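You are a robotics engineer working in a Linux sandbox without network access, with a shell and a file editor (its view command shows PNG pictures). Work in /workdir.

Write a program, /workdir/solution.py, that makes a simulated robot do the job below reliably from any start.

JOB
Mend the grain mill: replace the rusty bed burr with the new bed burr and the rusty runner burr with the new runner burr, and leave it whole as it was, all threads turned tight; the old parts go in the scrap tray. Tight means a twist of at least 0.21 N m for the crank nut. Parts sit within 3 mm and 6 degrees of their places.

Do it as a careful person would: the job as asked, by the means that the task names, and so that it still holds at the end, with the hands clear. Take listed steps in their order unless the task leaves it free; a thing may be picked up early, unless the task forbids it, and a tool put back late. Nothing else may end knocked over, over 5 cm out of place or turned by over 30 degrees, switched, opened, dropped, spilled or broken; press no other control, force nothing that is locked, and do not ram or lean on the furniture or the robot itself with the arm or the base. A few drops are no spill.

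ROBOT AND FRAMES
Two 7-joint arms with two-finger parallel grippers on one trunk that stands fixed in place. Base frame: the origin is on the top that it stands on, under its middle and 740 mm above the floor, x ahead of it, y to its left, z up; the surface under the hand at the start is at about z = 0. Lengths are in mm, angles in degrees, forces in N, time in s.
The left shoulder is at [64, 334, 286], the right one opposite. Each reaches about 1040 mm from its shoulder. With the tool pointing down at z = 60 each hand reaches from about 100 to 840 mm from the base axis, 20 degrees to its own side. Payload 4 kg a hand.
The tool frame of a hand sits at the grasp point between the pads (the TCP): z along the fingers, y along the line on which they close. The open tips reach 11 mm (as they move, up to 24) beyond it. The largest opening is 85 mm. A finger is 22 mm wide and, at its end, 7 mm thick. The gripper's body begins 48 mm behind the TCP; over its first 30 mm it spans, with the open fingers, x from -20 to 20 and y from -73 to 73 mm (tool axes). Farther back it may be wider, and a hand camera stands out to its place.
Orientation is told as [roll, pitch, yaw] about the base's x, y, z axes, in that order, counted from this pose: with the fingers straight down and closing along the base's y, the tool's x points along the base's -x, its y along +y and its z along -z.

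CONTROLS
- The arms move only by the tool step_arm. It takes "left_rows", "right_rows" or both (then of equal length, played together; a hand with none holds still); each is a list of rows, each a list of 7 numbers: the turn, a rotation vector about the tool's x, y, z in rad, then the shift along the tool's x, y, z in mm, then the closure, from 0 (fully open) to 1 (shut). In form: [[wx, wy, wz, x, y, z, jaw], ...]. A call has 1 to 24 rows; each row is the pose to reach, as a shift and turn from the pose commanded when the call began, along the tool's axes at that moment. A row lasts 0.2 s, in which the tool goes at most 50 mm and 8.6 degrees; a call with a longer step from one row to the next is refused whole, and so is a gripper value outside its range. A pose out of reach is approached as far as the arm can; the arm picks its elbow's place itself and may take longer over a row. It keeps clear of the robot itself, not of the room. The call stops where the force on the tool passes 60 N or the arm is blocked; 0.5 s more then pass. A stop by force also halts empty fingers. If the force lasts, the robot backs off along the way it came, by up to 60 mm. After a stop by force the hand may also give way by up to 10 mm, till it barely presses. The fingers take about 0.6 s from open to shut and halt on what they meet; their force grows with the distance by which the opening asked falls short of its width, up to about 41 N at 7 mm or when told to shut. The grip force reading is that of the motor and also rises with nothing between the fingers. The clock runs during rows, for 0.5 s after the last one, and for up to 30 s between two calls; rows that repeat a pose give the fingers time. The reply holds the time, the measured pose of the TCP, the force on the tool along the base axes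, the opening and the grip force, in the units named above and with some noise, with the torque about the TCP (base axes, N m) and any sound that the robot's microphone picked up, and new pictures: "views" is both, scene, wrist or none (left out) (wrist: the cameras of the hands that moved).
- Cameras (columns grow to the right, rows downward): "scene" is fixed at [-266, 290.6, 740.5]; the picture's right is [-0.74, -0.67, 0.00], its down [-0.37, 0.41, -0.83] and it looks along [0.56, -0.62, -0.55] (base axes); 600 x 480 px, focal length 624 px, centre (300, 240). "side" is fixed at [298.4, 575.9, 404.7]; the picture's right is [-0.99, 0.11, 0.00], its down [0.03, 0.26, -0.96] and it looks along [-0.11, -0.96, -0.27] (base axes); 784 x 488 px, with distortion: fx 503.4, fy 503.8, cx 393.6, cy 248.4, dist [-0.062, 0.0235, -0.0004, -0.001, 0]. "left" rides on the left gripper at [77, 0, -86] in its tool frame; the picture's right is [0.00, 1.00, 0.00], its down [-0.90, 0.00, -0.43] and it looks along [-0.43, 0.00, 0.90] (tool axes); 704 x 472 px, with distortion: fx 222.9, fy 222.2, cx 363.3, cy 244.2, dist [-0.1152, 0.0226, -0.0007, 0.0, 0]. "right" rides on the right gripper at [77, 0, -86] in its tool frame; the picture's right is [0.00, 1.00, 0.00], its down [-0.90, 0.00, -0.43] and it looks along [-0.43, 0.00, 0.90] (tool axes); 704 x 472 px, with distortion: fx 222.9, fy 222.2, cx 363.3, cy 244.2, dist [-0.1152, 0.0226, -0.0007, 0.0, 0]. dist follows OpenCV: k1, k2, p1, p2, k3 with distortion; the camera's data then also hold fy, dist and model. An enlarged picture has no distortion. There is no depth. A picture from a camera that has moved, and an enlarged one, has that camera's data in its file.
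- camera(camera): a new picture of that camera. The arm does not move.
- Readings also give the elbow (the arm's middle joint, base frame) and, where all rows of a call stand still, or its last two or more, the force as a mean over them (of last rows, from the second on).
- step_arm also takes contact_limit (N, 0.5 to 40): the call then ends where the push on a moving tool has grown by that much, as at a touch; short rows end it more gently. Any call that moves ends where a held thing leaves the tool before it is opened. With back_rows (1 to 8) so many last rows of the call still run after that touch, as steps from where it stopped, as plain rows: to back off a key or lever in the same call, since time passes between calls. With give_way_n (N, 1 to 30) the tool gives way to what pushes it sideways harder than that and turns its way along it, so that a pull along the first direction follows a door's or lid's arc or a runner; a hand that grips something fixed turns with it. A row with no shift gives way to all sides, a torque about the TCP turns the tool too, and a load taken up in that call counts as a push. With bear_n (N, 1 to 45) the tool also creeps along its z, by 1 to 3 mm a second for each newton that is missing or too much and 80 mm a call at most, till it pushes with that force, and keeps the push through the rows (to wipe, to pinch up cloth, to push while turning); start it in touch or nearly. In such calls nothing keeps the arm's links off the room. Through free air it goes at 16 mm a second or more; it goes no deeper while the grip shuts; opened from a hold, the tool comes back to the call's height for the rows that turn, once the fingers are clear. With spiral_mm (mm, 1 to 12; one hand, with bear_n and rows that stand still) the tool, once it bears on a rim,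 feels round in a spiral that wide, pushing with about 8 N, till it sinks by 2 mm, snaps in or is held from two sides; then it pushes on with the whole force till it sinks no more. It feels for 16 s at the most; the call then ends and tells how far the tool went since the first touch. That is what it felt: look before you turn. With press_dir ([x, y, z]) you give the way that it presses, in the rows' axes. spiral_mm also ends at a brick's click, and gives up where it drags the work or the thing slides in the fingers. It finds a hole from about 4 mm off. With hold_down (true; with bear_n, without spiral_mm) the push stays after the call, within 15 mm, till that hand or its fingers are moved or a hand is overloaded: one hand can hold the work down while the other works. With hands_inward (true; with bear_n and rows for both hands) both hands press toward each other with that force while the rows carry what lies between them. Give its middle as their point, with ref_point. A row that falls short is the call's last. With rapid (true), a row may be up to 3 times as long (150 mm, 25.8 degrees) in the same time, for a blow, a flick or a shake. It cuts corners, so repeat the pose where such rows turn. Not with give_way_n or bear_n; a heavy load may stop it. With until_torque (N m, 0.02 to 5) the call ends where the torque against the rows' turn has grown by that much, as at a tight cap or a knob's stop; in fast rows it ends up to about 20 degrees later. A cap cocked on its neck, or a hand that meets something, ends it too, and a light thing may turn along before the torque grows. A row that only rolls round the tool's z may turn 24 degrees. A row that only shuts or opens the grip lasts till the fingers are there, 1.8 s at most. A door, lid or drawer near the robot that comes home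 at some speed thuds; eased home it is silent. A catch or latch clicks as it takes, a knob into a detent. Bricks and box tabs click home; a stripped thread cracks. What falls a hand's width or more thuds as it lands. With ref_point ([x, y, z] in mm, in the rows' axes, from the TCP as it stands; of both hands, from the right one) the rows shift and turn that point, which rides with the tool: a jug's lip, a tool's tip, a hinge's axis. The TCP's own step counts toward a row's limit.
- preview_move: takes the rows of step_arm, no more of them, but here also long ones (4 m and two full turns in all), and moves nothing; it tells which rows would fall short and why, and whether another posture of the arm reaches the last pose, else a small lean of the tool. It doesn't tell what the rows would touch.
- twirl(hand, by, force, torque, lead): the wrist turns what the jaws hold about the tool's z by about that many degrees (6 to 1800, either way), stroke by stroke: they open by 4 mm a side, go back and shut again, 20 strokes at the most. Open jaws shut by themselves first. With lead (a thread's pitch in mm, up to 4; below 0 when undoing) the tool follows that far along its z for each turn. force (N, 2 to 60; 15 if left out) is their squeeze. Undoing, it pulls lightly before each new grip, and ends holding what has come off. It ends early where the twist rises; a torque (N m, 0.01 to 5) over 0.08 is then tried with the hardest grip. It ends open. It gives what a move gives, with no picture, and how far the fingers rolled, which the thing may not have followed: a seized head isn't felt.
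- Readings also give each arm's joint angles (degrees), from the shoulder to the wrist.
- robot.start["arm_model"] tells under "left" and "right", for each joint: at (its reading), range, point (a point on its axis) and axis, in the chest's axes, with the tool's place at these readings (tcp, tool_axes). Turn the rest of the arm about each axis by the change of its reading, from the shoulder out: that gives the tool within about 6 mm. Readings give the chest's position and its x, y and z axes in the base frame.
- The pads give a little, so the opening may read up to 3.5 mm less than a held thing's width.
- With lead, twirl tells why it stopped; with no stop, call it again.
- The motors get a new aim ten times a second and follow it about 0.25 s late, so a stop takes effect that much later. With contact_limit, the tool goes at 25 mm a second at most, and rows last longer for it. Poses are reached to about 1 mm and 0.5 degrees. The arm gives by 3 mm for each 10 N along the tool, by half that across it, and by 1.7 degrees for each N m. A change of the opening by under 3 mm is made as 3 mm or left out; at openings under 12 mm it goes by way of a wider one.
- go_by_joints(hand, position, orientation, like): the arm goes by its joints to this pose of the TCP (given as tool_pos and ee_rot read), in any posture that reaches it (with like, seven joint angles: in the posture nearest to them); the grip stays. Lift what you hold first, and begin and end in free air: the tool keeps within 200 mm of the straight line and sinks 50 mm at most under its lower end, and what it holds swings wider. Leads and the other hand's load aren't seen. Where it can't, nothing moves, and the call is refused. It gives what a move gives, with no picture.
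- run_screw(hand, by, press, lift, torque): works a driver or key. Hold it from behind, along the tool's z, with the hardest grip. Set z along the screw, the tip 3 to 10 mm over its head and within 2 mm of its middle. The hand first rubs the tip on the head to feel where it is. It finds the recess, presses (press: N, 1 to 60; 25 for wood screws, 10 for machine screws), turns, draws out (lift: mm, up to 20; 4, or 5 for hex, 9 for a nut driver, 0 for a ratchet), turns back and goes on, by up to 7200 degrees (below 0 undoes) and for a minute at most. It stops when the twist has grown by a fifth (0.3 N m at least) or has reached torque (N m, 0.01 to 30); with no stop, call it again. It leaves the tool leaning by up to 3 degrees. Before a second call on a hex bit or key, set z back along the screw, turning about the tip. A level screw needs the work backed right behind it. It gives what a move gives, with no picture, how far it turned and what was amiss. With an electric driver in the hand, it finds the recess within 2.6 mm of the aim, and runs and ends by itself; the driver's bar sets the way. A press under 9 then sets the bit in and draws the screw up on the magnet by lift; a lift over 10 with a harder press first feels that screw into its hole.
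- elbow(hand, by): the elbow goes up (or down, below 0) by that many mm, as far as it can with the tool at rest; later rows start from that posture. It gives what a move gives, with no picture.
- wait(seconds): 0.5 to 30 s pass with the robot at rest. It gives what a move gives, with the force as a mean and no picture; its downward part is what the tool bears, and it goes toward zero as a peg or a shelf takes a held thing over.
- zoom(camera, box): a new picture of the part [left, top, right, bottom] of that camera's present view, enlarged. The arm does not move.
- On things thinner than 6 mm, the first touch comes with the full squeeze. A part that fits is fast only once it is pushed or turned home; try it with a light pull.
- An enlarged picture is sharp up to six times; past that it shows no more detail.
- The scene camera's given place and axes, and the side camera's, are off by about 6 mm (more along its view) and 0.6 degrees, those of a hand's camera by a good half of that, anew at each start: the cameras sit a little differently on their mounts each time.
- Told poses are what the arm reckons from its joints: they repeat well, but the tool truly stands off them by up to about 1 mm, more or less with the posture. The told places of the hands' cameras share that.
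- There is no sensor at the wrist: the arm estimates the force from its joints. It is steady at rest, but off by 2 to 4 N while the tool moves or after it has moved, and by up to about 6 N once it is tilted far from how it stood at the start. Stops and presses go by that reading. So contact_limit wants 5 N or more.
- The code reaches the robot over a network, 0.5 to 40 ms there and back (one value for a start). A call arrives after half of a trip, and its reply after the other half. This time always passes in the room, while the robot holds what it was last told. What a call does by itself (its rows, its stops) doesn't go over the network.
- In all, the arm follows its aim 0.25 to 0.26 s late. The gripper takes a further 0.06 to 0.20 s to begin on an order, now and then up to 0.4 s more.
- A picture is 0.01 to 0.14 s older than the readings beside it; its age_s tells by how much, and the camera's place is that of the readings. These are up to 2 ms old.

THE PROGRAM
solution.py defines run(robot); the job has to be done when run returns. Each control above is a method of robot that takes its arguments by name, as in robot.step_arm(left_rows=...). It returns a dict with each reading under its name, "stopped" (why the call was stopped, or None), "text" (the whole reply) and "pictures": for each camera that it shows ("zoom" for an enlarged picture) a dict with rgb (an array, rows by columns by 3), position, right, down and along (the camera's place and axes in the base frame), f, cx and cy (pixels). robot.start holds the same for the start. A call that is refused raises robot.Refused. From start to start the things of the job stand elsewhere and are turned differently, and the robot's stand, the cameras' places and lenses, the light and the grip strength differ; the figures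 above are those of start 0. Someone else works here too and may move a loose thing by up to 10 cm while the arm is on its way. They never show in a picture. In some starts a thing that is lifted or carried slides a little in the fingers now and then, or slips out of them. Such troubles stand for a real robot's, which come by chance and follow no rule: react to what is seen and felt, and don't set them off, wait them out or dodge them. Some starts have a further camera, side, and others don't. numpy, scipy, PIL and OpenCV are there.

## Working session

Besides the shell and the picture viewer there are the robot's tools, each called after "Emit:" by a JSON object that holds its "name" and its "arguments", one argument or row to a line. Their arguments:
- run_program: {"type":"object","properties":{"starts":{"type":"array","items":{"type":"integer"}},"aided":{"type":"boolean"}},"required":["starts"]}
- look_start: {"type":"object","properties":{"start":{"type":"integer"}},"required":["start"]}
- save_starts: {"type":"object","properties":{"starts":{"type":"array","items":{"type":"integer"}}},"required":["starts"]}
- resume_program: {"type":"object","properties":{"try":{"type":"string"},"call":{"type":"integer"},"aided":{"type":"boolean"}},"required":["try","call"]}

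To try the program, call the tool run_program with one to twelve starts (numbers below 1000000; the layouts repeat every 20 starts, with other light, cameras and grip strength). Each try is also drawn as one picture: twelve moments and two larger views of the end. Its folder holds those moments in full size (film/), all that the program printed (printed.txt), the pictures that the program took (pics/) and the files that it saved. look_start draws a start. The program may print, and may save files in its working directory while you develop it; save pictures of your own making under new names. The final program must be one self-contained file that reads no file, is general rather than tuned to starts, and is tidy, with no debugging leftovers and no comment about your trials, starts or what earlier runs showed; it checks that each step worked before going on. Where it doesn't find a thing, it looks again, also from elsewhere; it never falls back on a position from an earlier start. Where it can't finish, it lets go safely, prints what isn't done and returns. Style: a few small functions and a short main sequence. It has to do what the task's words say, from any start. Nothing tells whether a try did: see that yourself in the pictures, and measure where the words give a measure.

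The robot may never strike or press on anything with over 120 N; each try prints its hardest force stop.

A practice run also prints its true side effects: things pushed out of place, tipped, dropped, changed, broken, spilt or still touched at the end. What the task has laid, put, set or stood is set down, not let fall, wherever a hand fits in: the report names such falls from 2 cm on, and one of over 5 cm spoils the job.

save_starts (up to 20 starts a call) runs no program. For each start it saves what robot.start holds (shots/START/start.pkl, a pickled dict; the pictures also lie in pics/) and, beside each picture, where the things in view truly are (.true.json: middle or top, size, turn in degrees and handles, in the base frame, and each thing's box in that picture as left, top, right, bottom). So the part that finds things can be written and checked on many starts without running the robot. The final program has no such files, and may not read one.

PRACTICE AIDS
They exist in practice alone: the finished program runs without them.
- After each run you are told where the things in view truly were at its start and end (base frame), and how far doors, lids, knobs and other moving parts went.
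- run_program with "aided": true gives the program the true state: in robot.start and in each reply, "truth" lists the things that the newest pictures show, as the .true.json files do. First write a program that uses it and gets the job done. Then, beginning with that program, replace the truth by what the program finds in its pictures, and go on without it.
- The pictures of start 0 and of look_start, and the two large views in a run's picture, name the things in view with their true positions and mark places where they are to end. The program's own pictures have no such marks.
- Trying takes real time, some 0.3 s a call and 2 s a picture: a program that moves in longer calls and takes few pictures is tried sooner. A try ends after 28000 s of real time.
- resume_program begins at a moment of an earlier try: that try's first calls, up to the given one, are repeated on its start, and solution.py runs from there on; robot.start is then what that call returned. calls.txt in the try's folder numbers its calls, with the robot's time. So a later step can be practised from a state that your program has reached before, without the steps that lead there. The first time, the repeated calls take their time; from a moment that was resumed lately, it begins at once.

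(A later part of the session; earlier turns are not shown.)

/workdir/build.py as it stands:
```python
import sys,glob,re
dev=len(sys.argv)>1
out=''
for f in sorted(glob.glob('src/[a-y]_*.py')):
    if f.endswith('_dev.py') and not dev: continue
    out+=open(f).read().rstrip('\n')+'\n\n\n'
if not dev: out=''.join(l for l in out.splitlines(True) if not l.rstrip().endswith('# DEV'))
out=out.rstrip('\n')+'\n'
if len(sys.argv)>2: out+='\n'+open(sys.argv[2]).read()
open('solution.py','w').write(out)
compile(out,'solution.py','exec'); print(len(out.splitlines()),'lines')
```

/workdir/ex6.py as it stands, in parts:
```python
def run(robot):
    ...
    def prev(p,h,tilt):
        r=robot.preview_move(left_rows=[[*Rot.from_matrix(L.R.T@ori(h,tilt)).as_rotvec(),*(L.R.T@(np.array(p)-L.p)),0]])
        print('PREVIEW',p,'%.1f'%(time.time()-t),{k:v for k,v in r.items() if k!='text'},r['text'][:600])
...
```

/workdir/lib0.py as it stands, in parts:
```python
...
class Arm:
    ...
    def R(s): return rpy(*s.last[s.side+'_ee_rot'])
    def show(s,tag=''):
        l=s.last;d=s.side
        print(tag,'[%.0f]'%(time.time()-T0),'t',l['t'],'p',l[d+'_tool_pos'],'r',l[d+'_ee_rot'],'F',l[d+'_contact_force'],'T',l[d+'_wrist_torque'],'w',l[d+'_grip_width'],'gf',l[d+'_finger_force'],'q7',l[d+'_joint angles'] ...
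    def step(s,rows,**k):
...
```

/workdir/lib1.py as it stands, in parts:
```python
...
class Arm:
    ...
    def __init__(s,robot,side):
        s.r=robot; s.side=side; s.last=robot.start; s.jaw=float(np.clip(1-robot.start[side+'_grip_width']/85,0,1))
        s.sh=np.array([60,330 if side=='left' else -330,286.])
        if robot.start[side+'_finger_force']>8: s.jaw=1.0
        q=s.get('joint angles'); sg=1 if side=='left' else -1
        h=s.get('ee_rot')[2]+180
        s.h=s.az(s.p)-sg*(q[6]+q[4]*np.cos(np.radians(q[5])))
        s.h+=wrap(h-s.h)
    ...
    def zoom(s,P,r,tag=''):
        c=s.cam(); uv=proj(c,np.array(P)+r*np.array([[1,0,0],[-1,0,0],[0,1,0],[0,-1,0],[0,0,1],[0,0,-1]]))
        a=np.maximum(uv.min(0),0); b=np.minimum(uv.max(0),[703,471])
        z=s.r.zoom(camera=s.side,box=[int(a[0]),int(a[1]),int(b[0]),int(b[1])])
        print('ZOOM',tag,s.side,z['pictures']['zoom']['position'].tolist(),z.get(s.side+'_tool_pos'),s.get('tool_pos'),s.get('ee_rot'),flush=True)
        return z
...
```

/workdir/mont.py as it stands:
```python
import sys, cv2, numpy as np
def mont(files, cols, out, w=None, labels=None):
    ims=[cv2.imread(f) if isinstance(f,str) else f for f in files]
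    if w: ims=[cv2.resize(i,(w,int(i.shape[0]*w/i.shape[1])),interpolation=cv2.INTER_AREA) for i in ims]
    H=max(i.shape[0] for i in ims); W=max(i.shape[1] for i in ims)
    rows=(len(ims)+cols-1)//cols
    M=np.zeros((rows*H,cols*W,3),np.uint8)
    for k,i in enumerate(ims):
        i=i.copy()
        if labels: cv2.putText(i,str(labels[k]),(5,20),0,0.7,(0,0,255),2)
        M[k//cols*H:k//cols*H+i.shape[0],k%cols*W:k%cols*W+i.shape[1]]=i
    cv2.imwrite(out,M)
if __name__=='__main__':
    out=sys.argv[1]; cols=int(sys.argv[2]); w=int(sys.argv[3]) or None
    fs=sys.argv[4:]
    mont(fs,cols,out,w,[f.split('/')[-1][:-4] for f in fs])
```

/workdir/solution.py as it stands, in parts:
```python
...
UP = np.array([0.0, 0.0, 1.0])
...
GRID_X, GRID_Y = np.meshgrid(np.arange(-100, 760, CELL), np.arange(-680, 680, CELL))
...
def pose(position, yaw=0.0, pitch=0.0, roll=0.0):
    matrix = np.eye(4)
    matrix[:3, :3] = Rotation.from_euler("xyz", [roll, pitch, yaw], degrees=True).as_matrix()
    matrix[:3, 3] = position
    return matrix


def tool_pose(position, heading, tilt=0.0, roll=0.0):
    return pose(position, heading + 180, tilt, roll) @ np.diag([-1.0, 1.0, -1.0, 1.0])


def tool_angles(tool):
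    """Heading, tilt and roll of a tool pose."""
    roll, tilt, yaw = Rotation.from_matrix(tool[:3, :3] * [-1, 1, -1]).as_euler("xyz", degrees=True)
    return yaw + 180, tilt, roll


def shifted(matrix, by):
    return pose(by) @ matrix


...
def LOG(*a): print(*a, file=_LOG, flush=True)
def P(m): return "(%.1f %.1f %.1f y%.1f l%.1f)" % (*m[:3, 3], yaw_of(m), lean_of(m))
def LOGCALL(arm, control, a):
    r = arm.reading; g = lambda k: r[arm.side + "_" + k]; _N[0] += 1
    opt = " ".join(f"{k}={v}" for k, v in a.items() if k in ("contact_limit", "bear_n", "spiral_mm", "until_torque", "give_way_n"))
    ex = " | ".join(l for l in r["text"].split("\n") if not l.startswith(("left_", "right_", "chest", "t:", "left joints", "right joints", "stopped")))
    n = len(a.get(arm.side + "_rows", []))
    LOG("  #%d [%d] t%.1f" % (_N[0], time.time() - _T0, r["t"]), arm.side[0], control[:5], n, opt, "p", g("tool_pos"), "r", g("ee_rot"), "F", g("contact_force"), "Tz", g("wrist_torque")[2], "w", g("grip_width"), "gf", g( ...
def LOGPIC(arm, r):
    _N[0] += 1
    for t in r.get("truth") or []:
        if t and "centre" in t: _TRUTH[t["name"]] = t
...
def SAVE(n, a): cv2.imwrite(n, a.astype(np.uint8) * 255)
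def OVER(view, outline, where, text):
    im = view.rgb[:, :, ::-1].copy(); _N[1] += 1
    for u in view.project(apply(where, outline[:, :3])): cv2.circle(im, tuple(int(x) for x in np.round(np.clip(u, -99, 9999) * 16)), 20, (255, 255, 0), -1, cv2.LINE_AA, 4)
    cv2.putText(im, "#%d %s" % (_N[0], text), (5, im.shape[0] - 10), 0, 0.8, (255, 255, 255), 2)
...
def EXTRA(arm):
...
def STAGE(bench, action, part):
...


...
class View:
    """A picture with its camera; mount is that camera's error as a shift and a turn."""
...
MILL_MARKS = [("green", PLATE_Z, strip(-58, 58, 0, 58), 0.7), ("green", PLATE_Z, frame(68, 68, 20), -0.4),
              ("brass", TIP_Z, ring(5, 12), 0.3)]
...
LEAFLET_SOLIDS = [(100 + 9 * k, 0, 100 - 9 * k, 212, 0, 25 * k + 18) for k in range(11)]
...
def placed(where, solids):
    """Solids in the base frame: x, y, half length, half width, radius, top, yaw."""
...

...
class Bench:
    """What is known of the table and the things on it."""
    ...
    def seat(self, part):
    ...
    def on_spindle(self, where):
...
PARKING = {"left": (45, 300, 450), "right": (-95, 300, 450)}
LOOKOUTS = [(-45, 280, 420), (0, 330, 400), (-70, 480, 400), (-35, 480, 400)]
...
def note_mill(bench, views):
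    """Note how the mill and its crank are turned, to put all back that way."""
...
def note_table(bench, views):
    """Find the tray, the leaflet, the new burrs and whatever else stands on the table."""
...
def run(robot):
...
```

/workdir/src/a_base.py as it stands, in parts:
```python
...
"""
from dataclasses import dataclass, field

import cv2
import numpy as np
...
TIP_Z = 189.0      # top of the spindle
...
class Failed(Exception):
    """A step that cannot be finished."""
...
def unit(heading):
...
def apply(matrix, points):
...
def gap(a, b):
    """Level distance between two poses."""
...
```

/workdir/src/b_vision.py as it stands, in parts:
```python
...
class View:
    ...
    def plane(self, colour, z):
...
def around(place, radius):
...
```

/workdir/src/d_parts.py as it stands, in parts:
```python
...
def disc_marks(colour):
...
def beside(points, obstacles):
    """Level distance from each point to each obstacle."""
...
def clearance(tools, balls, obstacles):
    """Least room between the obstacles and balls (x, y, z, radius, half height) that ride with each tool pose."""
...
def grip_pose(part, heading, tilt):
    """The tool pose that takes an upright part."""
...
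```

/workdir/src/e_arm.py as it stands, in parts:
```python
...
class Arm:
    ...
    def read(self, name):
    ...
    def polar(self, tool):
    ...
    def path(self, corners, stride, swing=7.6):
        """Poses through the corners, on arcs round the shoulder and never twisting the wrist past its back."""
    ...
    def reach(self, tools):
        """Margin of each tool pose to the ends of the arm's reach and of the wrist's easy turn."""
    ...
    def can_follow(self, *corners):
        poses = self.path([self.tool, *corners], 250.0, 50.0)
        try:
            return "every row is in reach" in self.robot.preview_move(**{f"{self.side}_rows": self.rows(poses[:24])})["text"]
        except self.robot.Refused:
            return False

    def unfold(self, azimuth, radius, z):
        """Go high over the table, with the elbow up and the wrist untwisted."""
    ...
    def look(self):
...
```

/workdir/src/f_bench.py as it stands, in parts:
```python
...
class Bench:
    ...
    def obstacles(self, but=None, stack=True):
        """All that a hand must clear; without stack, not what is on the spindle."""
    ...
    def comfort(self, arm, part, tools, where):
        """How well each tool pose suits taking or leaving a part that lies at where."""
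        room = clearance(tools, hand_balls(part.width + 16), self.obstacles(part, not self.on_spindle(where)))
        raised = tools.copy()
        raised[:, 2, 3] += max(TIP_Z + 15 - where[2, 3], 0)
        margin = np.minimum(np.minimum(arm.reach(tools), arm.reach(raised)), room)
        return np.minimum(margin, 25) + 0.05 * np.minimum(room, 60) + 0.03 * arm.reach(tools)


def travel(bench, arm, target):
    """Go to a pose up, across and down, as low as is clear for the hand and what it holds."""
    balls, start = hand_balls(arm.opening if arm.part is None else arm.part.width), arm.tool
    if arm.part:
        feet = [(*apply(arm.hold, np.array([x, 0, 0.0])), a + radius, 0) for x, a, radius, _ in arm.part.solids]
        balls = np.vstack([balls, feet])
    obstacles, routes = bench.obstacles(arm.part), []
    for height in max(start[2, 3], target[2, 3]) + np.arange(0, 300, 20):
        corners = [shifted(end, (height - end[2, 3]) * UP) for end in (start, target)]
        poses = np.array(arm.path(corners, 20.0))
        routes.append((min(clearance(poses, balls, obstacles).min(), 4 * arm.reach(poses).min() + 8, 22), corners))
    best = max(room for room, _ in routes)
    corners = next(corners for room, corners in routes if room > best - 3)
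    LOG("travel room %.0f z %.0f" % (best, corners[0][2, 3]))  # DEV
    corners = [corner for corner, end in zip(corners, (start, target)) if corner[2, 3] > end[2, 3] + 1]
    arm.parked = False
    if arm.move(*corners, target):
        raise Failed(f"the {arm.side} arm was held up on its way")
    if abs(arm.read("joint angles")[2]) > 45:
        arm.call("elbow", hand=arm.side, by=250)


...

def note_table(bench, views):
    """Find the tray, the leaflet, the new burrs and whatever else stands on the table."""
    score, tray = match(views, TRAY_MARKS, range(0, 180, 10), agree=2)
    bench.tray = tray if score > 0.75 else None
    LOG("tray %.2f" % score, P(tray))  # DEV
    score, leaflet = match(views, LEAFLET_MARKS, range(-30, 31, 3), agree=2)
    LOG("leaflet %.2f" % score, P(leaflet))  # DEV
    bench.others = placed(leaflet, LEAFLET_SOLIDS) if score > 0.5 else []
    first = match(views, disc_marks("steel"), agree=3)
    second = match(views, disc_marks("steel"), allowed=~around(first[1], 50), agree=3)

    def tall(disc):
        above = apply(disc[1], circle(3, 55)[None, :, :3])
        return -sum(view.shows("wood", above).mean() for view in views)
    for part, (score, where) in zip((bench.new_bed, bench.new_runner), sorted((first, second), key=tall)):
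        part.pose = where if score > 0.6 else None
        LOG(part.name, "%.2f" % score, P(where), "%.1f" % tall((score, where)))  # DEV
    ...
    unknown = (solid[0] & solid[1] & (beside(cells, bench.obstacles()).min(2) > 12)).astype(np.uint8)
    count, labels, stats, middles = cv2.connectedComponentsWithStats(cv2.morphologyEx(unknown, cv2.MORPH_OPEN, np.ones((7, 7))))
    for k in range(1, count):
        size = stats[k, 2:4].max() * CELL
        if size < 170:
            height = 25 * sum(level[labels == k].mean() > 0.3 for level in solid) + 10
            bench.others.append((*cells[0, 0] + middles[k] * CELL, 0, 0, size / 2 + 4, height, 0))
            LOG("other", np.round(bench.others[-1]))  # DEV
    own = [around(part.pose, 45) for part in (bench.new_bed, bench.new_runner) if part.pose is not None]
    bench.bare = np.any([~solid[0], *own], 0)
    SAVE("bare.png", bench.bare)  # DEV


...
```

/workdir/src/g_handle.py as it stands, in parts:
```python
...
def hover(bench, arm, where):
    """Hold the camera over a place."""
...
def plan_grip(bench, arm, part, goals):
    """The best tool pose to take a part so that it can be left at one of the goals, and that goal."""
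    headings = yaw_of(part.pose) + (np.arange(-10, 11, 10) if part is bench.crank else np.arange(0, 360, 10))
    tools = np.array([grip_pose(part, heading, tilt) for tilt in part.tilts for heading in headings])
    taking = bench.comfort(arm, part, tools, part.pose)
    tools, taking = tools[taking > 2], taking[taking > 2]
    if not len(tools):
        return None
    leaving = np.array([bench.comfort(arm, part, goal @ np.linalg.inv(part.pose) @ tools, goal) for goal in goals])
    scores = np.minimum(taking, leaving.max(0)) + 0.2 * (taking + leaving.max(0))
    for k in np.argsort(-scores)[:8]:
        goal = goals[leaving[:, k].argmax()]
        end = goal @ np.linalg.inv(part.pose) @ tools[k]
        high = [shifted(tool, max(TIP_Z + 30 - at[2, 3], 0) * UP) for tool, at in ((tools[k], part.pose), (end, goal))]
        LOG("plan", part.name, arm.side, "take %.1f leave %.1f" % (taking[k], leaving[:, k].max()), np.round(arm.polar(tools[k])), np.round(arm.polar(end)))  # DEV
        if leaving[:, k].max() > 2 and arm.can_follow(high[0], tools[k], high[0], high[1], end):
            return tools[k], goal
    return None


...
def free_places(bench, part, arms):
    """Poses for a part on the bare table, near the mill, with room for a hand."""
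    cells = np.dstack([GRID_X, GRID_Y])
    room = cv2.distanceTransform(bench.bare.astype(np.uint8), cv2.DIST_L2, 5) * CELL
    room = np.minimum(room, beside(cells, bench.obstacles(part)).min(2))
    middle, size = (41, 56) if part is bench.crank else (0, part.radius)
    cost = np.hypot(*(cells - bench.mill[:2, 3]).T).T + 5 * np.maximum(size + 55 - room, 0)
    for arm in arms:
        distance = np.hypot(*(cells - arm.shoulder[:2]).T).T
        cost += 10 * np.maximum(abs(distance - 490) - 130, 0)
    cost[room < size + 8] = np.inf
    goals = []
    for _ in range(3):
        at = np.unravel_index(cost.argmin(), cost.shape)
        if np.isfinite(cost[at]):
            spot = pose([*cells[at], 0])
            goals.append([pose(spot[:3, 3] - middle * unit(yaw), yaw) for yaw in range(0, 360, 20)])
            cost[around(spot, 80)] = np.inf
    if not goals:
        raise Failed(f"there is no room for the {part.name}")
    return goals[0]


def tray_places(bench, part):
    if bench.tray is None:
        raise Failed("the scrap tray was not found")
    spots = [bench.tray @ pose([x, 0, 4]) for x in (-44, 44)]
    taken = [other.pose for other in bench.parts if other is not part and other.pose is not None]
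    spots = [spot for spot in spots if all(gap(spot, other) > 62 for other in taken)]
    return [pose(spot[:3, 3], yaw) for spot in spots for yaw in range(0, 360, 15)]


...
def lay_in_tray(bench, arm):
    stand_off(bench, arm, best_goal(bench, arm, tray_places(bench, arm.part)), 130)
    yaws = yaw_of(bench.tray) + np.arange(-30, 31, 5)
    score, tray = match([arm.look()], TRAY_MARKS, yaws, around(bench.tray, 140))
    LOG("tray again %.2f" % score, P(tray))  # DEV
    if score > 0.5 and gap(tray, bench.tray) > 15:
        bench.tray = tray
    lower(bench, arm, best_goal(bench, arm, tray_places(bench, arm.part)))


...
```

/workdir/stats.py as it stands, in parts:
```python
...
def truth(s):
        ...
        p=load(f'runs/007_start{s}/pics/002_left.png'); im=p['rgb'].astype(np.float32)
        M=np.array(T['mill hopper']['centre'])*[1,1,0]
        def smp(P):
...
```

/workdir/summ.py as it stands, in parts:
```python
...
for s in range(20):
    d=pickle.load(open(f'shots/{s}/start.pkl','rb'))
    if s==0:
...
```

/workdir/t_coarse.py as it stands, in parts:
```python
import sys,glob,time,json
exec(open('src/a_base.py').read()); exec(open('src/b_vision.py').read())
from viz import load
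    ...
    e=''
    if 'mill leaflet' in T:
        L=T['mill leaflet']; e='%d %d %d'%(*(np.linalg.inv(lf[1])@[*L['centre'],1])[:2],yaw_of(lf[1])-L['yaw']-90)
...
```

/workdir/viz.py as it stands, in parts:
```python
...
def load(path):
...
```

```bash
cd /workdir && python3 - <<'E'
s=open('src/e_arm.py').read()
s=s.replace('''        poses = self.path([self.tool, *corners], 250.0, 50.0)
        try:
            return "every row is in reach" in self.robot.preview_move(**{f"{self.side}_rows": self.rows(poses[:24])})["text"]
        except self.robot.Refused:
            return False
''','''        rows = self.rows(self.path([self.tool, *corners], 300.0, 60.0)[:24])
        try:
            answer = self.robot.preview_move(**{f"{self.side}_rows": rows})["text"]
        except self.robot.Refused as refusal:
            answer = str(refusal)
        LOGPIC(self, {}), LOG("preview", len(rows), answer[:300])  # DEV
        return "every row is in reach" in answer
''')
open('src/e_arm.py','w').write(s)
E
python3 build.py dev && cat > t_mock.py <<'E'
import sys,os,pickle,glob,time
sys.path.insert(0,'/workdir')
from stats import truth
from viz import load
TR={s:truth(s) for s in range(20)}; ST={s:pickle.load(open(f'shots/{s}/start.pkl','rb')) for s in range(20)}
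src=open('solution.py').read(); os.makedirs('tmp/mock',exist_ok=True); os.chdir('tmp/mock')
exec(src)
LOGCALL=lambda *a:None; OVER=lambda *a:None; EXTRA=lambda *a:None; SAVE=lambda *a:None; STAGE=lambda b,a,p:LOG('=====',a.__name__,p.name)
class Mock:
    class Refused(Exception): pass
    def __init__(s,k):
        s.start=dict(ST[k]); s.state={x:tool_pose(s.start[x+'_tool_pos'],180) for x in('left','right')}; s.t=0; s.w={'left':85,'right':85}; s.bench=None; s.calls=0; s.minroom=99; s.maxz=0
    def reply(s,stopped=None):
        r=dict(t=s.t,stopped=stopped,text='')
        for x,T in s.state.items():
            h,t,ro=tool_angles(T); r.update({x+'_tool_pos':T[:3,3].copy(),x+'_ee_rot':[ro,t,h-180],x+'_grip_width':s.w[x],x+'_joint angles':[0]*7,x+'_contact_force':[0,0,0],x+'_wrist_torque':[0,0,.5 if s.w[x]<30 else 0]})
        return r
    def go_by_joints(s,hand,position,orientation,like): s.state[hand]=tool_pose(position,orientation[2]+180); s.t+=4; return s.reply()
    def preview_move(s,**k):
        rows=np.array(list(k.values())[0]); R=Rotation.from_rotvec(np.vstack([[0,0,0],rows[:,:3]]))
        if np.degrees((R[:-1].inv()*R[1:]).magnitude()).sum()>720 or np.linalg.norm(np.diff(np.vstack([[0,0,0],rows[:,3:6]]),axis=0),axis=1).sum()>4000: print('preview too long')
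        return dict(text='every row is in reach')
    def step_arm(s,**k):
        x='left' if 'left_rows' in k else 'right'; rows=k[x+'_rows']; assert 1<=len(rows)<=24; B=s.state[x]; prev=B; s.calls+=1; arm=getattr(s.bench,x)
        for r in rows:
            D=np.eye(4); D[:3,:3]=Rotation.from_rotvec(r[:3]).as_matrix(); D[:3,3]=r[3:6]; T=B@D; d=np.linalg.inv(prev)@T
            rv=np.degrees(Rotation.from_matrix(d[:3,:3]).as_rotvec()); L=np.linalg.norm(d[:3,3])
            assert L<=50 and (np.linalg.norm(rv)<=8.6 or (np.hypot(*rv[:2])<.1 and abs(rv[2])<=24.001)),(rv,L)
            s.t+=max(.2,L/25 if 'contact_limit' in k else 0,abs(rv[2])/70); prev=T; w=85*(1-r[6])
            if w<s.w[x]-1 or w>s.w[x]: 
                s.w[x]=w
                for p in s.bench.parts:
                    if abs(p.width-10-w)<.1: s.w[x]=p.width-1
            if arm.part and 'contact_limit' in k:
                W=T@arm.hold; floor=arm.part.seat_z+(7.5 if arm.part is s.bench.nut else 0) if s.bench.on_spindle(W) else 0
                if W[2,3]<floor: s.state[x]=shifted(T,(floor-W[2,3])*UP); s.t+=.5; return s.reply('force')
            if arm.reach(T[None])[0]<-2 and s.t>10: LOG('REACH',arm.reach(T[None]),np.round(arm.polar(T))); s.minroom=min(s.minroom,arm.reach(T[None])[0])
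        s.state[x]=prev; s.t+=.5; return s.reply()
class V:
    def shows(s,*a): return np.ones(3)
Arm.look=lambda s:V(); Arm.zoom=lambda *a:None
sight=lambda arm,part,guess,span,turn=None:(1,guess)
fit=lambda v,o,g,*a:(1,g)
match=lambda *a,**k:(0,np.eye(4))
def survey(b):
    r=b.left.robot; r.bench=b; T=TR[K]; M=np.array(T['mill hopper']['centre'])*[1,1,0]
    b.right.unfold(*PARKING['right']); b.right.parked=True; b.left.unfold(*LOOKOUTS[0])
    b.mill=pose(M); b.tray=pose(M+[40,-290,0],90); L=T.get('mill leaflet',dict(centre=[500,-100,0],yaw=-90))
    b.others=placed(pose(np.array(L['centre'])*[1,1,0],L['yaw']+90)@pose([-97,0,0]),LEAFLET_SOLIDS)+[(*(M[:2]+[130,280]),0,0,25,60,0),(*(M[:2]+[130,460]),0,0,60,110,0)]
    for p in b.parts:
        p.yaw=-90; p.pose=b.seat(p)
        if p.name in T and 'new' in p.name: p.pose=pose(np.array(T[p.name]['centre'])*[1,1,0],T[p.name]['yaw'])
    b.bare=(GRID_X<650)&(GRID_X>-60)&(abs(GRID_Y)<600)
for K in [int(a) for a in sys.argv[1:]] or range(20):
    _LOG=open(f'log{K}.txt','w'); t=time.time(); r=Mock(K); print(K,end=' '); run(r); _LOG.close()
    pl=[l.split() for l in open(f'log{K}.txt') if l.startswith('plan')]
    print('    calls',r.calls,'reach',round(r.minroom),'%.0fs'%(time.time()-t),' '.join('%s%s:%d/%d'%(w[1][0]+w[2][0],'R' if 'right' in w else '',float(w[w.index('take')+1]),float(w[w.index('leave')+1])) for w in pl), 'travel',min(float(l.split()[2]) for l in open(f'log{K}.txt') if l.startswith('travel')))
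E
timeout 560 python3 t_mock.py 0 3 4 11
```

```text
1155 lines
0 the rusty bed burr is out of reach; not done: scrap rusty bed burr, mount new bed burr, mount new runner burr, mount hopper, mount crank, mount crank nut
t 185.6999999999976
    calls 87 reach -8 3s cl:29/28 hl:29/27 rr:29/28 rb:20/-2 rb:20/-2 rb:20/-2 rb:20/-2 rb:19/-2 rb:19/-2 rb:19/-2 rb:19/-2 travel -19.0
3 the mill is mended
t 454.1552559059095
    calls 225 reach -15 3s cl:29/29 hl:29/28 rr:29/28 rb:19/8 nbR:28/12 nb:6/5 nr:7/29 hl:28/29 cl:29/29 cn:28/29 travel -40.0
4 the rusty bed burr is out of reach; not done: scrap rusty bed burr, mount new bed burr, mount new runner burr, mount hopper, mount crank, mount crank nut
t 182.79999999999777
    calls 86 reach 99 2s cl:29/28 hl:29/28 rr:28/28 rb:19/-2 rb:19/-2 rb:19/-2 rb:19/-2 rb:19/-2 rb:19/-2 rb:19/-2 rb:19/-2 travel 8.0
11 the mill is mended
t 453.3554129086054
    calls 225 reach -15 4s cl:29/29 hl:29/28 rr:29/28 rb:19/8 nbR:27/10 nb:8/5 nr:27/28 hl:28/29 cl:29/29 cn:28/29 travel -40.0
```

```bash
cd /workdir && cat > t_survey.py <<'E'
import sys,os,pickle,glob,time
sys.path.insert(0,'/workdir')
from stats import truth
from viz import load
from mont import mont
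exec(open('solution.py').read())
LOG=print; ims=[]
SAVE=lambda n,a: ims.append(np.dstack([a.astype(np.uint8)*255]*3))
for s in [int(a) for a in sys.argv[1:]]:
    T=truth(s); t=time.time()
    V=[View(load(f)) for f in sorted(glob.glob(f'runs/007_start{s}/pics/*_left.png')+glob.glob(f'runs/007_start{s}/pics/*_right.png'))]
    b=Bench(None,None); sc,b.mill=match(V[:4],MILL_MARKS,range(-45,45,9),agree=2); print('==',s,'mill %.2f'%sc,P(b.mill),T['mill hopper']['centre'],T['new bed burr']['centre'])
    b.mill[:2,3]=T['mill hopper']['centre'][:2]
    note_mill(b,V[-5:]); note_table(b,V); print('%.0fs'%(time.time()-t))
mont(ims,4,'tmp/m.png',344)
E
timeout 560 python3 t_survey.py 0 3 4 16; rm -f log.txt
```

```text
== 0 mill 0.82 (185.0 -172.5 0.0 y0.0 l0.0) [190.0, -180.0, 120.0] [305.0, -182.0, 6.0]
crank yaw -90.5 plate -0.9 [0.62, 0.4]
tray 0.99 (235.0 -472.5 0.0 y90.0 l0.0)
leaflet 0.83 (380.0 -92.5 0.0 y6.0 l0.0)
new bed burr 0.94 (310.0 -82.5 0.0 y0.0 l0.0) -0.5
new runner burr 0.99 (302.5 -180.0 0.0 y0.0 l0.0) -0.2
other [343. 307.   0.   0.  55. 110.   0.]
19s
== 3 mill 0.80 (340.0 70.0 0.0 y0.0 l0.0) [340.0, 70.0, 120.0] [152.0, 208.0, 6.0]
crank yaw -89.5 plate 0.8 [0.58, 0.42]
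tray 0.99 (380.0 -217.5 0.0 y90.0 l0.0)
leaflet 0.88 (480.0 -22.5 0.0 y3.0 l0.0)
new bed burr 0.98 (155.0 205.0 0.0 y0.0 l0.0) -6.6
new runner burr 0.92 (320.0 260.0 0.0 y0.0 l0.0) -1.7
other [ 226. -631.    0.    0.   14.  110.    0.]
other [ 258. -593.    0.    0.   24.  110.    0.]
other [ 127. -558.    0.    0.   36.  110.    0.]
other [ 282. -561.    0.    0.   15.  110.    0.]
other [ 330. -558.    0.    0.   15.  110.    0.]
other [  -6. -281.    0.    0.   45.  110.    0.]
other [ -96. -281.    0.    0.   19.  110.    0.]
other [-92. -55.   0.   0.  13. 110.   0.]
other [-92. 110.   0.   0.  70. 110.   0.]
other [-96. 234.   0.   0.  22. 110.   0.]
other [-96. 349.   0.   0.  29. 110.   0.]
other [473. 354.   0.   0.  22.  60.   0.]
other [  4. 403.   0.   0.  42. 110.   0.]
other [503. 561.   0.   0.  70. 110.   0.]
other [-80. 629.   0.   0.  66. 110.   0.]
20s
== 4 mill 0.69 (195.0 -140.0 0.0 y0.0 l0.0) [190.0, -130.0, 120.0] [9.0, -130.0, 6.0]
crank yaw -90.0 plate 0.0 [0.58, 0.43]
tray 1.00 (237.5 -420.0 0.0 y90.0 l0.0)
leaflet 0.90 (372.5 -265.0 0.0 y3.0 l0.0)
new bed burr 0.96 (12.5 -127.5 0.0 y0.0 l0.0) -5.5
new runner burr 0.88 (237.5 37.5 0.0 y0.0 l0.0) -1.9
other [ 710. -656.    0.    0.   50.  110.    0.]
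other [ 668. -608.    0.    0.   18.  110.    0.]
other [ 650. -571.    0.    0.   26.  110.    0.]
other [ 745. -565.    0.    0.   23.  110.    0.]
other [ 740. -498.    0.    0.   24.  110.    0.]
other [ 670. -492.    0.    0.   13.  110.    0.]
other [678.  21.   0.   0.  39. 110.   0.]
other [754.   8.   0.   0.  13. 110.   0.]
other [322. 151.   0.   0.  22.  60.   0.]
other [708. 168.   0.   0.  25. 110.   0.]
other [741. 160.   0.   0.  14. 110.   0.]
other [710. 218.   0.   0.  13. 110.   0.]
other [736. 227.   0.   0.  20. 110.   0.]
other [702. 244.   0.   0.  18. 110.   0.]
other [356. 341.   0.   0.  62. 110.   0.]
other [740. 309.   0.   0.  14. 110.   0.]
other [684. 341.   0.   0.  22. 110.   0.]
other [720. 363.   0.   0.  26. 110.   0.]
other [695. 438.   0.   0.  13. 110.   0.]
other [654. 475.   0.   0.  15. 110.   0.]
other [679. 490.   0.   0.  18. 110.   0.]
other [301. 500.   0.   0.  19. 110.   0.]
other [611. 511.   0.   0.  16. 110.   0.]
other [666. 515.   0.   0.  14. 110.   0.]
other [415. 518.   0.   0.  13. 110.   0.]
other [700. 525.   0.   0.  15. 110.   0.]
other [753. 575.   0.   0.  15. 110.   0.]
other [-28. 608.   0.   0.  13. 110.   0.]
other [ 18. 631.   0.   0.  39. 110.   0.]
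other [736. 638.   0.   0.  14. 110.   0.]
other [-15. 652.   0.   0.  15. 110.   0.]
other [-80. 671.   0.   0.  29. 110.   0.]
other [687. 670.   0.   0.  23. 110.   0.]
other [754. 670.   0.   0.  13. 110.   0.]
other [ 15. 673.   0.   0.  24. 110.   0.]
other [628. 671.   0.   0.  13. 110.   0.]
19s
== 16 mill 0.78 (335.0 70.0 0.0 y0.0 l0.0) [340.0, 70.0, 120.0] [180.0, 225.0, 6.0]
crank yaw -90.0 plate -0.9 [0.38, 0.41]
tray 1.00 (382.5 -220.0 0.0 y90.0 l0.0)
leaflet 0.85 (515.0 35.0 0.0 y3.0 l0.0)
new bed burr 0.99 (185.0 220.0 0.0 y0.0 l0.0) -5.3
new runner burr 0.87 (447.5 260.0 0.0 y0.0 l0.0) -1.6
other [ -15. -658.    0.    0.   30.  110.    0.]
other [  89. -675.    0.    0.   14.  110.    0.]
other [ 164. -673.    0.    0.   16.  110.    0.]
other [ 221. -676.    0.    0.   19.  110.    0.]
other [ 280. -648.    0.    0.   18.  110.    0.]
other [ 468. -637.    0.    0.   22.  110.    0.]
other [ 172. -642.    0.    0.   15.  110.    0.]
other [ -71. -622.    0.    0.   16.  110.    0.]
other [ 108. -551.    0.    0.   16.  110.    0.]
other [ -96. -412.    0.    0.   13.  110.    0.]
other [ -96. -316.    0.    0.   22.  110.    0.]
other [ -20. -275.    0.    0.   54.  110.    0.]
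other [ -93. -231.    0.    0.   60.  110.    0.]
other [ -58. -250.    0.    0.   15.  110.    0.]
other [ -92. -118.    0.    0.   64.  110.    0.]
other [-92. 116.   0.   0.  82. 110.   0.]
other [-95. 285.   0.   0.  44. 110.   0.]
other [-95. 362.   0.   0.  40. 110.   0.]
other [471. 351.   0.   0.  19.  60.   0.]
other [  4. 413.   0.   0.  53. 110.   0.]
other [-94. 438.   0.   0.  39. 110.   0.]
other [499. 549.   0.   0.  62. 110.   0.]
other [-95. 509.   0.   0.  16. 110.   0.]
other [-86. 619.   0.   0.  62. 110.   0.]
20s
```

```bash
cd /workdir && grep -v "^preview\|^tip\|^short\|^rise\|^spot" tmp/mock/log3.txt | sed -n 1,200p | awk '!/REACH/ || ++n%4==1' | head -90
```

```text
===== take_off crank nut
travel room 22 z 420
pull 0.0
travel room 22 z 246
travel room 22 z 157
set down at (190.0 -7.5 0.0 y0.0 l0.0)
===== take_off crank
plan crank left take 29.1 leave 29.2 [-43. 382. 188. -37.   0.   0.] [-72. 445.  26.   2.   0.   0.]
travel room 22 z 233
travel room 22 z 245
travel room 22 z 156
set down at (200.4 -92.1 0.0 y-80.0 l0.0)
===== take_off hopper
plan hopper left take 29.6 leave 28.3 [-43. 382. 159.  -7.   0.   0.] [-12. 373.  78.  32.   0.   0.]
travel room 22 z 229
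travel room 22 z 297
travel room 22 z 208
set down at (425.0 255.0 0.0 y-20.0 l0.0)
===== scrap rusty runner burr
plan rusty runner burr left take 29.2 leave 28.2 [-43. 382. 156.   3.   0.   0.] [-58. 599.  56.   3.   0.   0.]
travel room 22 z 234
travel room 22 z 271
tray again 0.00 (0.0 0.0 0.0 y0.0 l0.0)
travel room 22 z 182
set down at (380.0 -176.0 0.0 y-105.0 l0.0)
===== scrap rusty bed burr
plan rusty bed burr left take 19.3 leave 8.9 [-42. 378. 116. -48.  34.   0.] [-62. 672.  28.  62.  34.   0.]
travel room 22 z 232
travel room 15 z 243
tray again 0.00 (0.0 0.0 0.0 y0.0 l0.0)
travel room 22 z 154
set down at (380.0 -264.0 0.0 y0.0 l0.0)
===== mount new bed burr
travel room -40 z 450
REACH [-3.83705913] [-62. 672. 410.  62.  34.   0.]
REACH [-4.21906368] [-56. 650. 450.  58.  32.   0.]
plan new bed burr right take 28.3 leave 12.5 [ 80. 540.  24.   2.  34.   0.] [ 47. 358.  24.  53.  34.   0.]
travel room 22 z 450
travel room 22 z 214
travel room 22 z 154
set down at (305.0 -65.0 -0.0 y-40.0 l0.0)
travel room 22 z 450
plan new bed burr left take 6.5 leave 5.0 [-59. 464.  24.  79.  34.   0.] [-42. 381. 116. -78.  34.   0.]
travel room 22 z 450
travel room 12 z 223
===== mount new runner burr
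plan new runner burr left take 7.4 leave 29.2 [-15. 269.  52.  -4.   0.   0.] [-43. 382. 156.   3.   0.   0.]
travel room 22 z 252
travel room 22 z 271
===== mount hopper
plan hopper left take 28.3 leave 29.6 [-12. 373.  78.  32.   0.   0.] [-43. 382. 159.   3.   0.   0.]
travel room 22 z 234
travel room 22 z 297
===== mount crank
plan crank left take 29.2 leave 29.1 [-72. 445.  26.   2.   0.   0.] [-43. 382. 188. -37.   0.   0.]
travel room 22 z 249
travel room 22 z 245
===== mount crank nut
plan crank nut left take 28.0 leave 29.6 [-69. 362.  27.  29.   0.   0.] [-43. 382. 202.   3.   0.   0.]
travel room 22 z 233
travel room 22 z 246
torques [np.float64(0.5), np.float64(0.5), np.float64(0.5), np.float64(0.5), np.float64(0.5), np.float64(0.5), np.float64(0.5), np.float64(0.5)] 0.0
travel room 22 z 262
```

```bash
cd /workdir && python3 - <<'E'
s=open('src/f_bench.py').read()
a=s.index("    obstacles, routes = bench.obstacles(arm.part), []"); b=s.index("    arm.parked = False")
s=s[:a]+'''    obstacles, routes = bench.obstacles(arm.part), []
    if gap(start, target) > 80:
        obstacles.append((0, 0, 999, 999, 0, 90, 0))    # keep above low things that were not noticed
    for lifts in sorted(product((0, 20, 50, 90, 140, 200, 270), repeat=2), key=sum):
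        corners = [shifted(end, lift * UP) for end, lift in zip((start, target), lifts)]
        poses = np.array(arm.path([corners[0], *corners], 20.0))
        room = min(clearance(poses, balls, obstacles).min(), 4 * arm.reach(poses).min() + 8, 20)
        routes.append((room - sum(lifts) / 100, [corner for corner, lift in zip(corners, lifts) if lift]))
        if room == 20:
            break
    room, corners = max(routes, key=lambda route: route[0])
    LOG("travel room %.0f via" % room, [round(c[2, 3]) for c in corners])  # DEV
'''+s[b:]
s=s.replace('''        raised[:, 2, 3] += max(TIP_Z + 15 - where[2, 3], 0)
''','''        raised[:, 2, 3] += 110
''')
a=s.index("    first = match(views, disc_marks"); b=s.index("    own = [around(")
s=s[:a]+'''    find_new_burrs(bench, views)
    solid = [np.max([cv2.blur(view.plane("wood", z), (3, 3)) for view in views], 0) < 0.6 for z in (0, 25, 50, 75)]
    cells = np.dstack([GRID_X, GRID_Y])
    unknown = solid[0] & solid[1] & (beside(cells, bench.obstacles()).min(2) > 12)
    count, labels = cv2.connectedComponents(cv2.morphologyEx(unknown.astype(np.uint8), cv2.MORPH_OPEN, np.ones((7, 7))))
    for blob in (labels == k for k in range(1, count)):
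        middle, radius = cv2.minEnclosingCircle(cells[blob].astype(np.float32))
        if radius < 90 and solid[0][around(pose([*middle, 0]), radius + 25) & ~blob].mean() < 0.35:
            bench.others.append((*middle, 0, 0, radius, 25 * sum(level[blob].mean() > 0.3 for level in solid) + 10, 0))
            LOG("other", np.round(bench.others[-1]))  # DEV
'''+s[b:]
s=s.replace('''def note_table(bench, views):''','''def find_new_burrs(bench, views):
    """The two steel discs, told apart by a close look at one."""
    first = match(views, disc_marks("steel"), agree=3)
    second = match(views, disc_marks("steel"), allowed=~around(first[1], 50), agree=3)
    LOG("discs %.2f %.2f" % (first[0], second[0]), P(first[1]), P(second[1]))  # DEV
    burrs = [bench.new_bed, bench.new_runner]
    hover(bench, bench.left, first[1])
    views.append(bench.left.look())
    fits = [sight(bench.left, burr, first[1], 12) for burr in burrs]
    if fits[1][0] > fits[0][0]:
        burrs.reverse(), fits.reverse()
    burrs[0].pose = fits[0][1]
    burrs[1].pose = second[1] if second[0] > 0.6 else None


def note_table(bench, views):''')
open('src/f_bench.py','w').write(s)
s=open('src/a_base.py').read()
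s=s.replace("from dataclasses import dataclass, field\n","from dataclasses import dataclass, field\nfrom itertools import product\n")
open('src/a_base.py','w').write(s)
s=open('src/g_handle.py').read()
s=s.replace('''    spots = [bench.tray @ pose([x, 0, 4]) for x in (-44, 44)]
    taken = [other.pose for other in bench.parts if other is not part and other.pose is not None]
    spots = [spot for spot in spots if all(gap(spot, other) > 62 for other in taken)]
    return [pose(spot[:3, 3], yaw) for spot in spots for yaw in range(0, 360, 15)]
''','''    away = np.sign((bench.tray[:3, 3] - bench.left.shoulder) @ bench.tray[:3, 0])
    spot = apply(bench.tray, np.array([away * (26 if part is bench.old_runner else -48), 0, 4]))
    return [pose(spot, yaw) for yaw in range(0, 360, 15)]
''')
s=s.replace('''    tools = np.array([grip_pose(part, heading, tilt) for tilt in part.tilts for heading in headings])
''','''    tilts = part.tilts if arm is bench.left else (0, 17, 34)
    tools = np.array([grip_pose(part, heading, tilt) for tilt in tilts for heading in headings])
''')
s=s.replace("shifted(tool, max(TIP_Z + 30 - at[2, 3], 0) * UP) for tool, at in ((tools[k], part.pose), (end, goal))]","shifted(tool, 110 * UP) for tool in (tools[k], end)]")
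s=s.replace("arm.can_follow(high[0], tools[k], high[0], high[1], end)","arm.can_follow(shifted(high[0], 60 * UP), tools[k], shifted(high[0], 60 * UP), high[1], end)")
a=s.index("    cost = np.hypot(*(cells - bench.mill"); b=s.index("def tray_places")
s=s[:a]+'''    cost = np.linalg.norm(cells - bench.mill[:2, 3], axis=2) + 5 * np.maximum(size + 30 + 25 * len(arms) - room, 0)
    for arm in arms:
        cost += 10 * np.maximum(abs(np.linalg.norm(cells - arm.shoulder[:2], axis=2) - 490) - 130, 0)
    cost[room < size + 8] = np.inf
    if not np.isfinite(cost.min()):
        raise Failed(f"there is no room for the {part.name}")
    spot = np.array([*cells.reshape(-1, 2)[cost.argmin()], 0])
    return [pose(spot - middle * unit(yaw), yaw) for yaw in range(0, 360, 20)]


'''+s[b:]
s=s.replace('''    if score > 0.5 and gap(tray, bench.tray) > 15:
        bench.tray = tray
''','''    if score > 0.5 and gap(tray, bench.tray) > 15:
        bench.tray = tray
''')
open('src/g_handle.py','w').write(s)
E
python3 build.py dev; timeout 560 python3 t_mock.py | grep -v "^t " | paste - - | cut -c1-220
```

```text
1158 lines
0 the mill is mended	    calls 208 reach 99 3s cl:29/28 hl:29/27 rr:29/20 rb:20/14 nb:3/19 nr:27/29 hl:27/29 cl:28/29 cn:27/29 travel -1.0
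1 the mill is mended	    calls 209 reach 99 3s cl:29/28 hl:29/18 rr:29/27 rb:19/13 nb:4/19 nr:28/29 hl:18/29 cl:28/29 cn:27/29 travel 13.0
2 the mill is mended	    calls 207 reach 99 3s cl:29/28 hl:29/28 rr:29/14 rb:20/14 nb:3/20 nr:27/28 hl:28/29 cl:28/29 cn:26/29 travel -20.0
3 the mill is mended	    calls 225 reach 99 4s cl:29/29 hl:29/28 rr:28/28 rb:19/13 nbR:29/25 nb:6/5 nr:7/29 hl:28/29 cl:29/29 cn:28/29 travel 10.0
4 the mill is mended	    calls 207 reach 99 3s cl:29/28 hl:29/28 rr:28/28 rb:19/14 nb:9/18 nr:27/28 hl:28/29 cl:28/29 cn:6/29 travel -6.0
5 the mill is mended	    calls 207 reach 99 3s cl:29/26 hl:29/27 rr:29/20 rb:20/14 nb:9/19 nr:28/29 hl:27/29 cl:27/29 cn:6/29 travel 4.0
6 the mill is mended	    calls 210 reach 99 3s cl:29/27 hl:29/27 rr:26/27 rb:19/14 nb:3/9 nr:28/28 hl:27/29 cl:27/29 cn:22/29 travel -39.0
7 the new bed burr could not be carried; not done: mount new bed burr, mount new runner burr, mount hopper, mount crank, mount crank nut	    calls 160 reach 99 5s cl:29/27 hl:29/28 rr:28/27 rb:19/13 nbR:29/10 nbR:10/10 n
8 the mill is mended	    calls 224 reach 99 3s cl:28/27 hl:28/28 rr:27/27 rb:16/12 nbR:28/18 nb:5/6 nr:21/27 hl:28/28 cl:27/28 cn:27/29 travel 16.0
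9 the new bed burr could not be carried; not done: mount new bed burr, mount new runner burr, mount hopper, mount crank, mount crank nut	    calls 159 reach 99 5s cl:29/25 hl:29/27 rr:28/28 rb:19/13 nbR:21/13 nbR:13/13 n
10 the mill is mended	    calls 208 reach 99 3s cl:29/27 hl:29/28 rr:29/14 rb:20/14 nb:21/19 nr:17/29 hl:28/29 cl:27/29 cn:26/29 travel 8.0
11 the mill is mended	    calls 224 reach 99 4s cl:29/29 hl:29/28 rr:28/28 rb:19/13 nbR:17/15 nb:13/17 nr:27/28 hl:28/29 cl:29/29 cn:28/29 travel 14.0
12 the new bed burr could not be carried; not done: mount new bed burr, mount new runner burr, mount hopper, mount crank, mount crank nut	    calls 160 reach 99 5s cl:29/28 hl:29/27 rr:29/27 rb:19/13 nbR:27/11 nbR:11/11 
13 the mill is mended	    calls 223 reach 99 3s cl:29/22 hl:29/28 rr:28/28 rb:19/14 nbR:17/21 nb:9/11 nr:28/29 hl:28/29 cl:22/29 cn:28/29 travel 18.0
14 the mill is mended	    calls 224 reach 99 4s cl:29/28 hl:29/27 rr:28/27 rb:16/13 nbR:28/24 nb:19/17 nr:27/28 hl:27/29 cl:28/29 cn:25/29 travel -20.0
15 the mill is mended	    calls 225 reach 99 4s cl:29/27 hl:29/20 rr:28/27 rb:19/13 nbR:28/28 nb:27/19 nr:28/28 hl:20/29 cl:28/29 cn:27/29 travel -12.0
16 the new bed burr could not be carried; not done: mount new bed burr, mount new runner burr, mount hopper, mount crank, mount crank nut	    calls 159 reach 99 5s cl:29/29 hl:29/28 rr:28/28 rb:19/13 nbR:28/14 nbR:14/14 
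17 the mill is mended	    calls 208 reach 99 3s cl:29/28 hl:29/20 rr:28/27 rb:19/13 nb:4/19 nr:12/28 hl:20/29 cl:28/29 cn:27/29 travel 6.0
18 the mill is mended	    calls 224 reach 99 3s cl:29/28 hl:29/28 rr:29/27 rb:19/13 nbR:18/19 nb:9/19 nr:28/28 hl:28/29 cl:28/29 cn:27/29 travel 18.0
19 the mill is mended	    calls 225 reach 99 3s cl:29/28 hl:29/29 rr:28/28 rb:19/13 nbR:27/25 nb:3/19 nr:7/29 hl:29/29 cl:28/29 cn:27/29 travel 18.0
```

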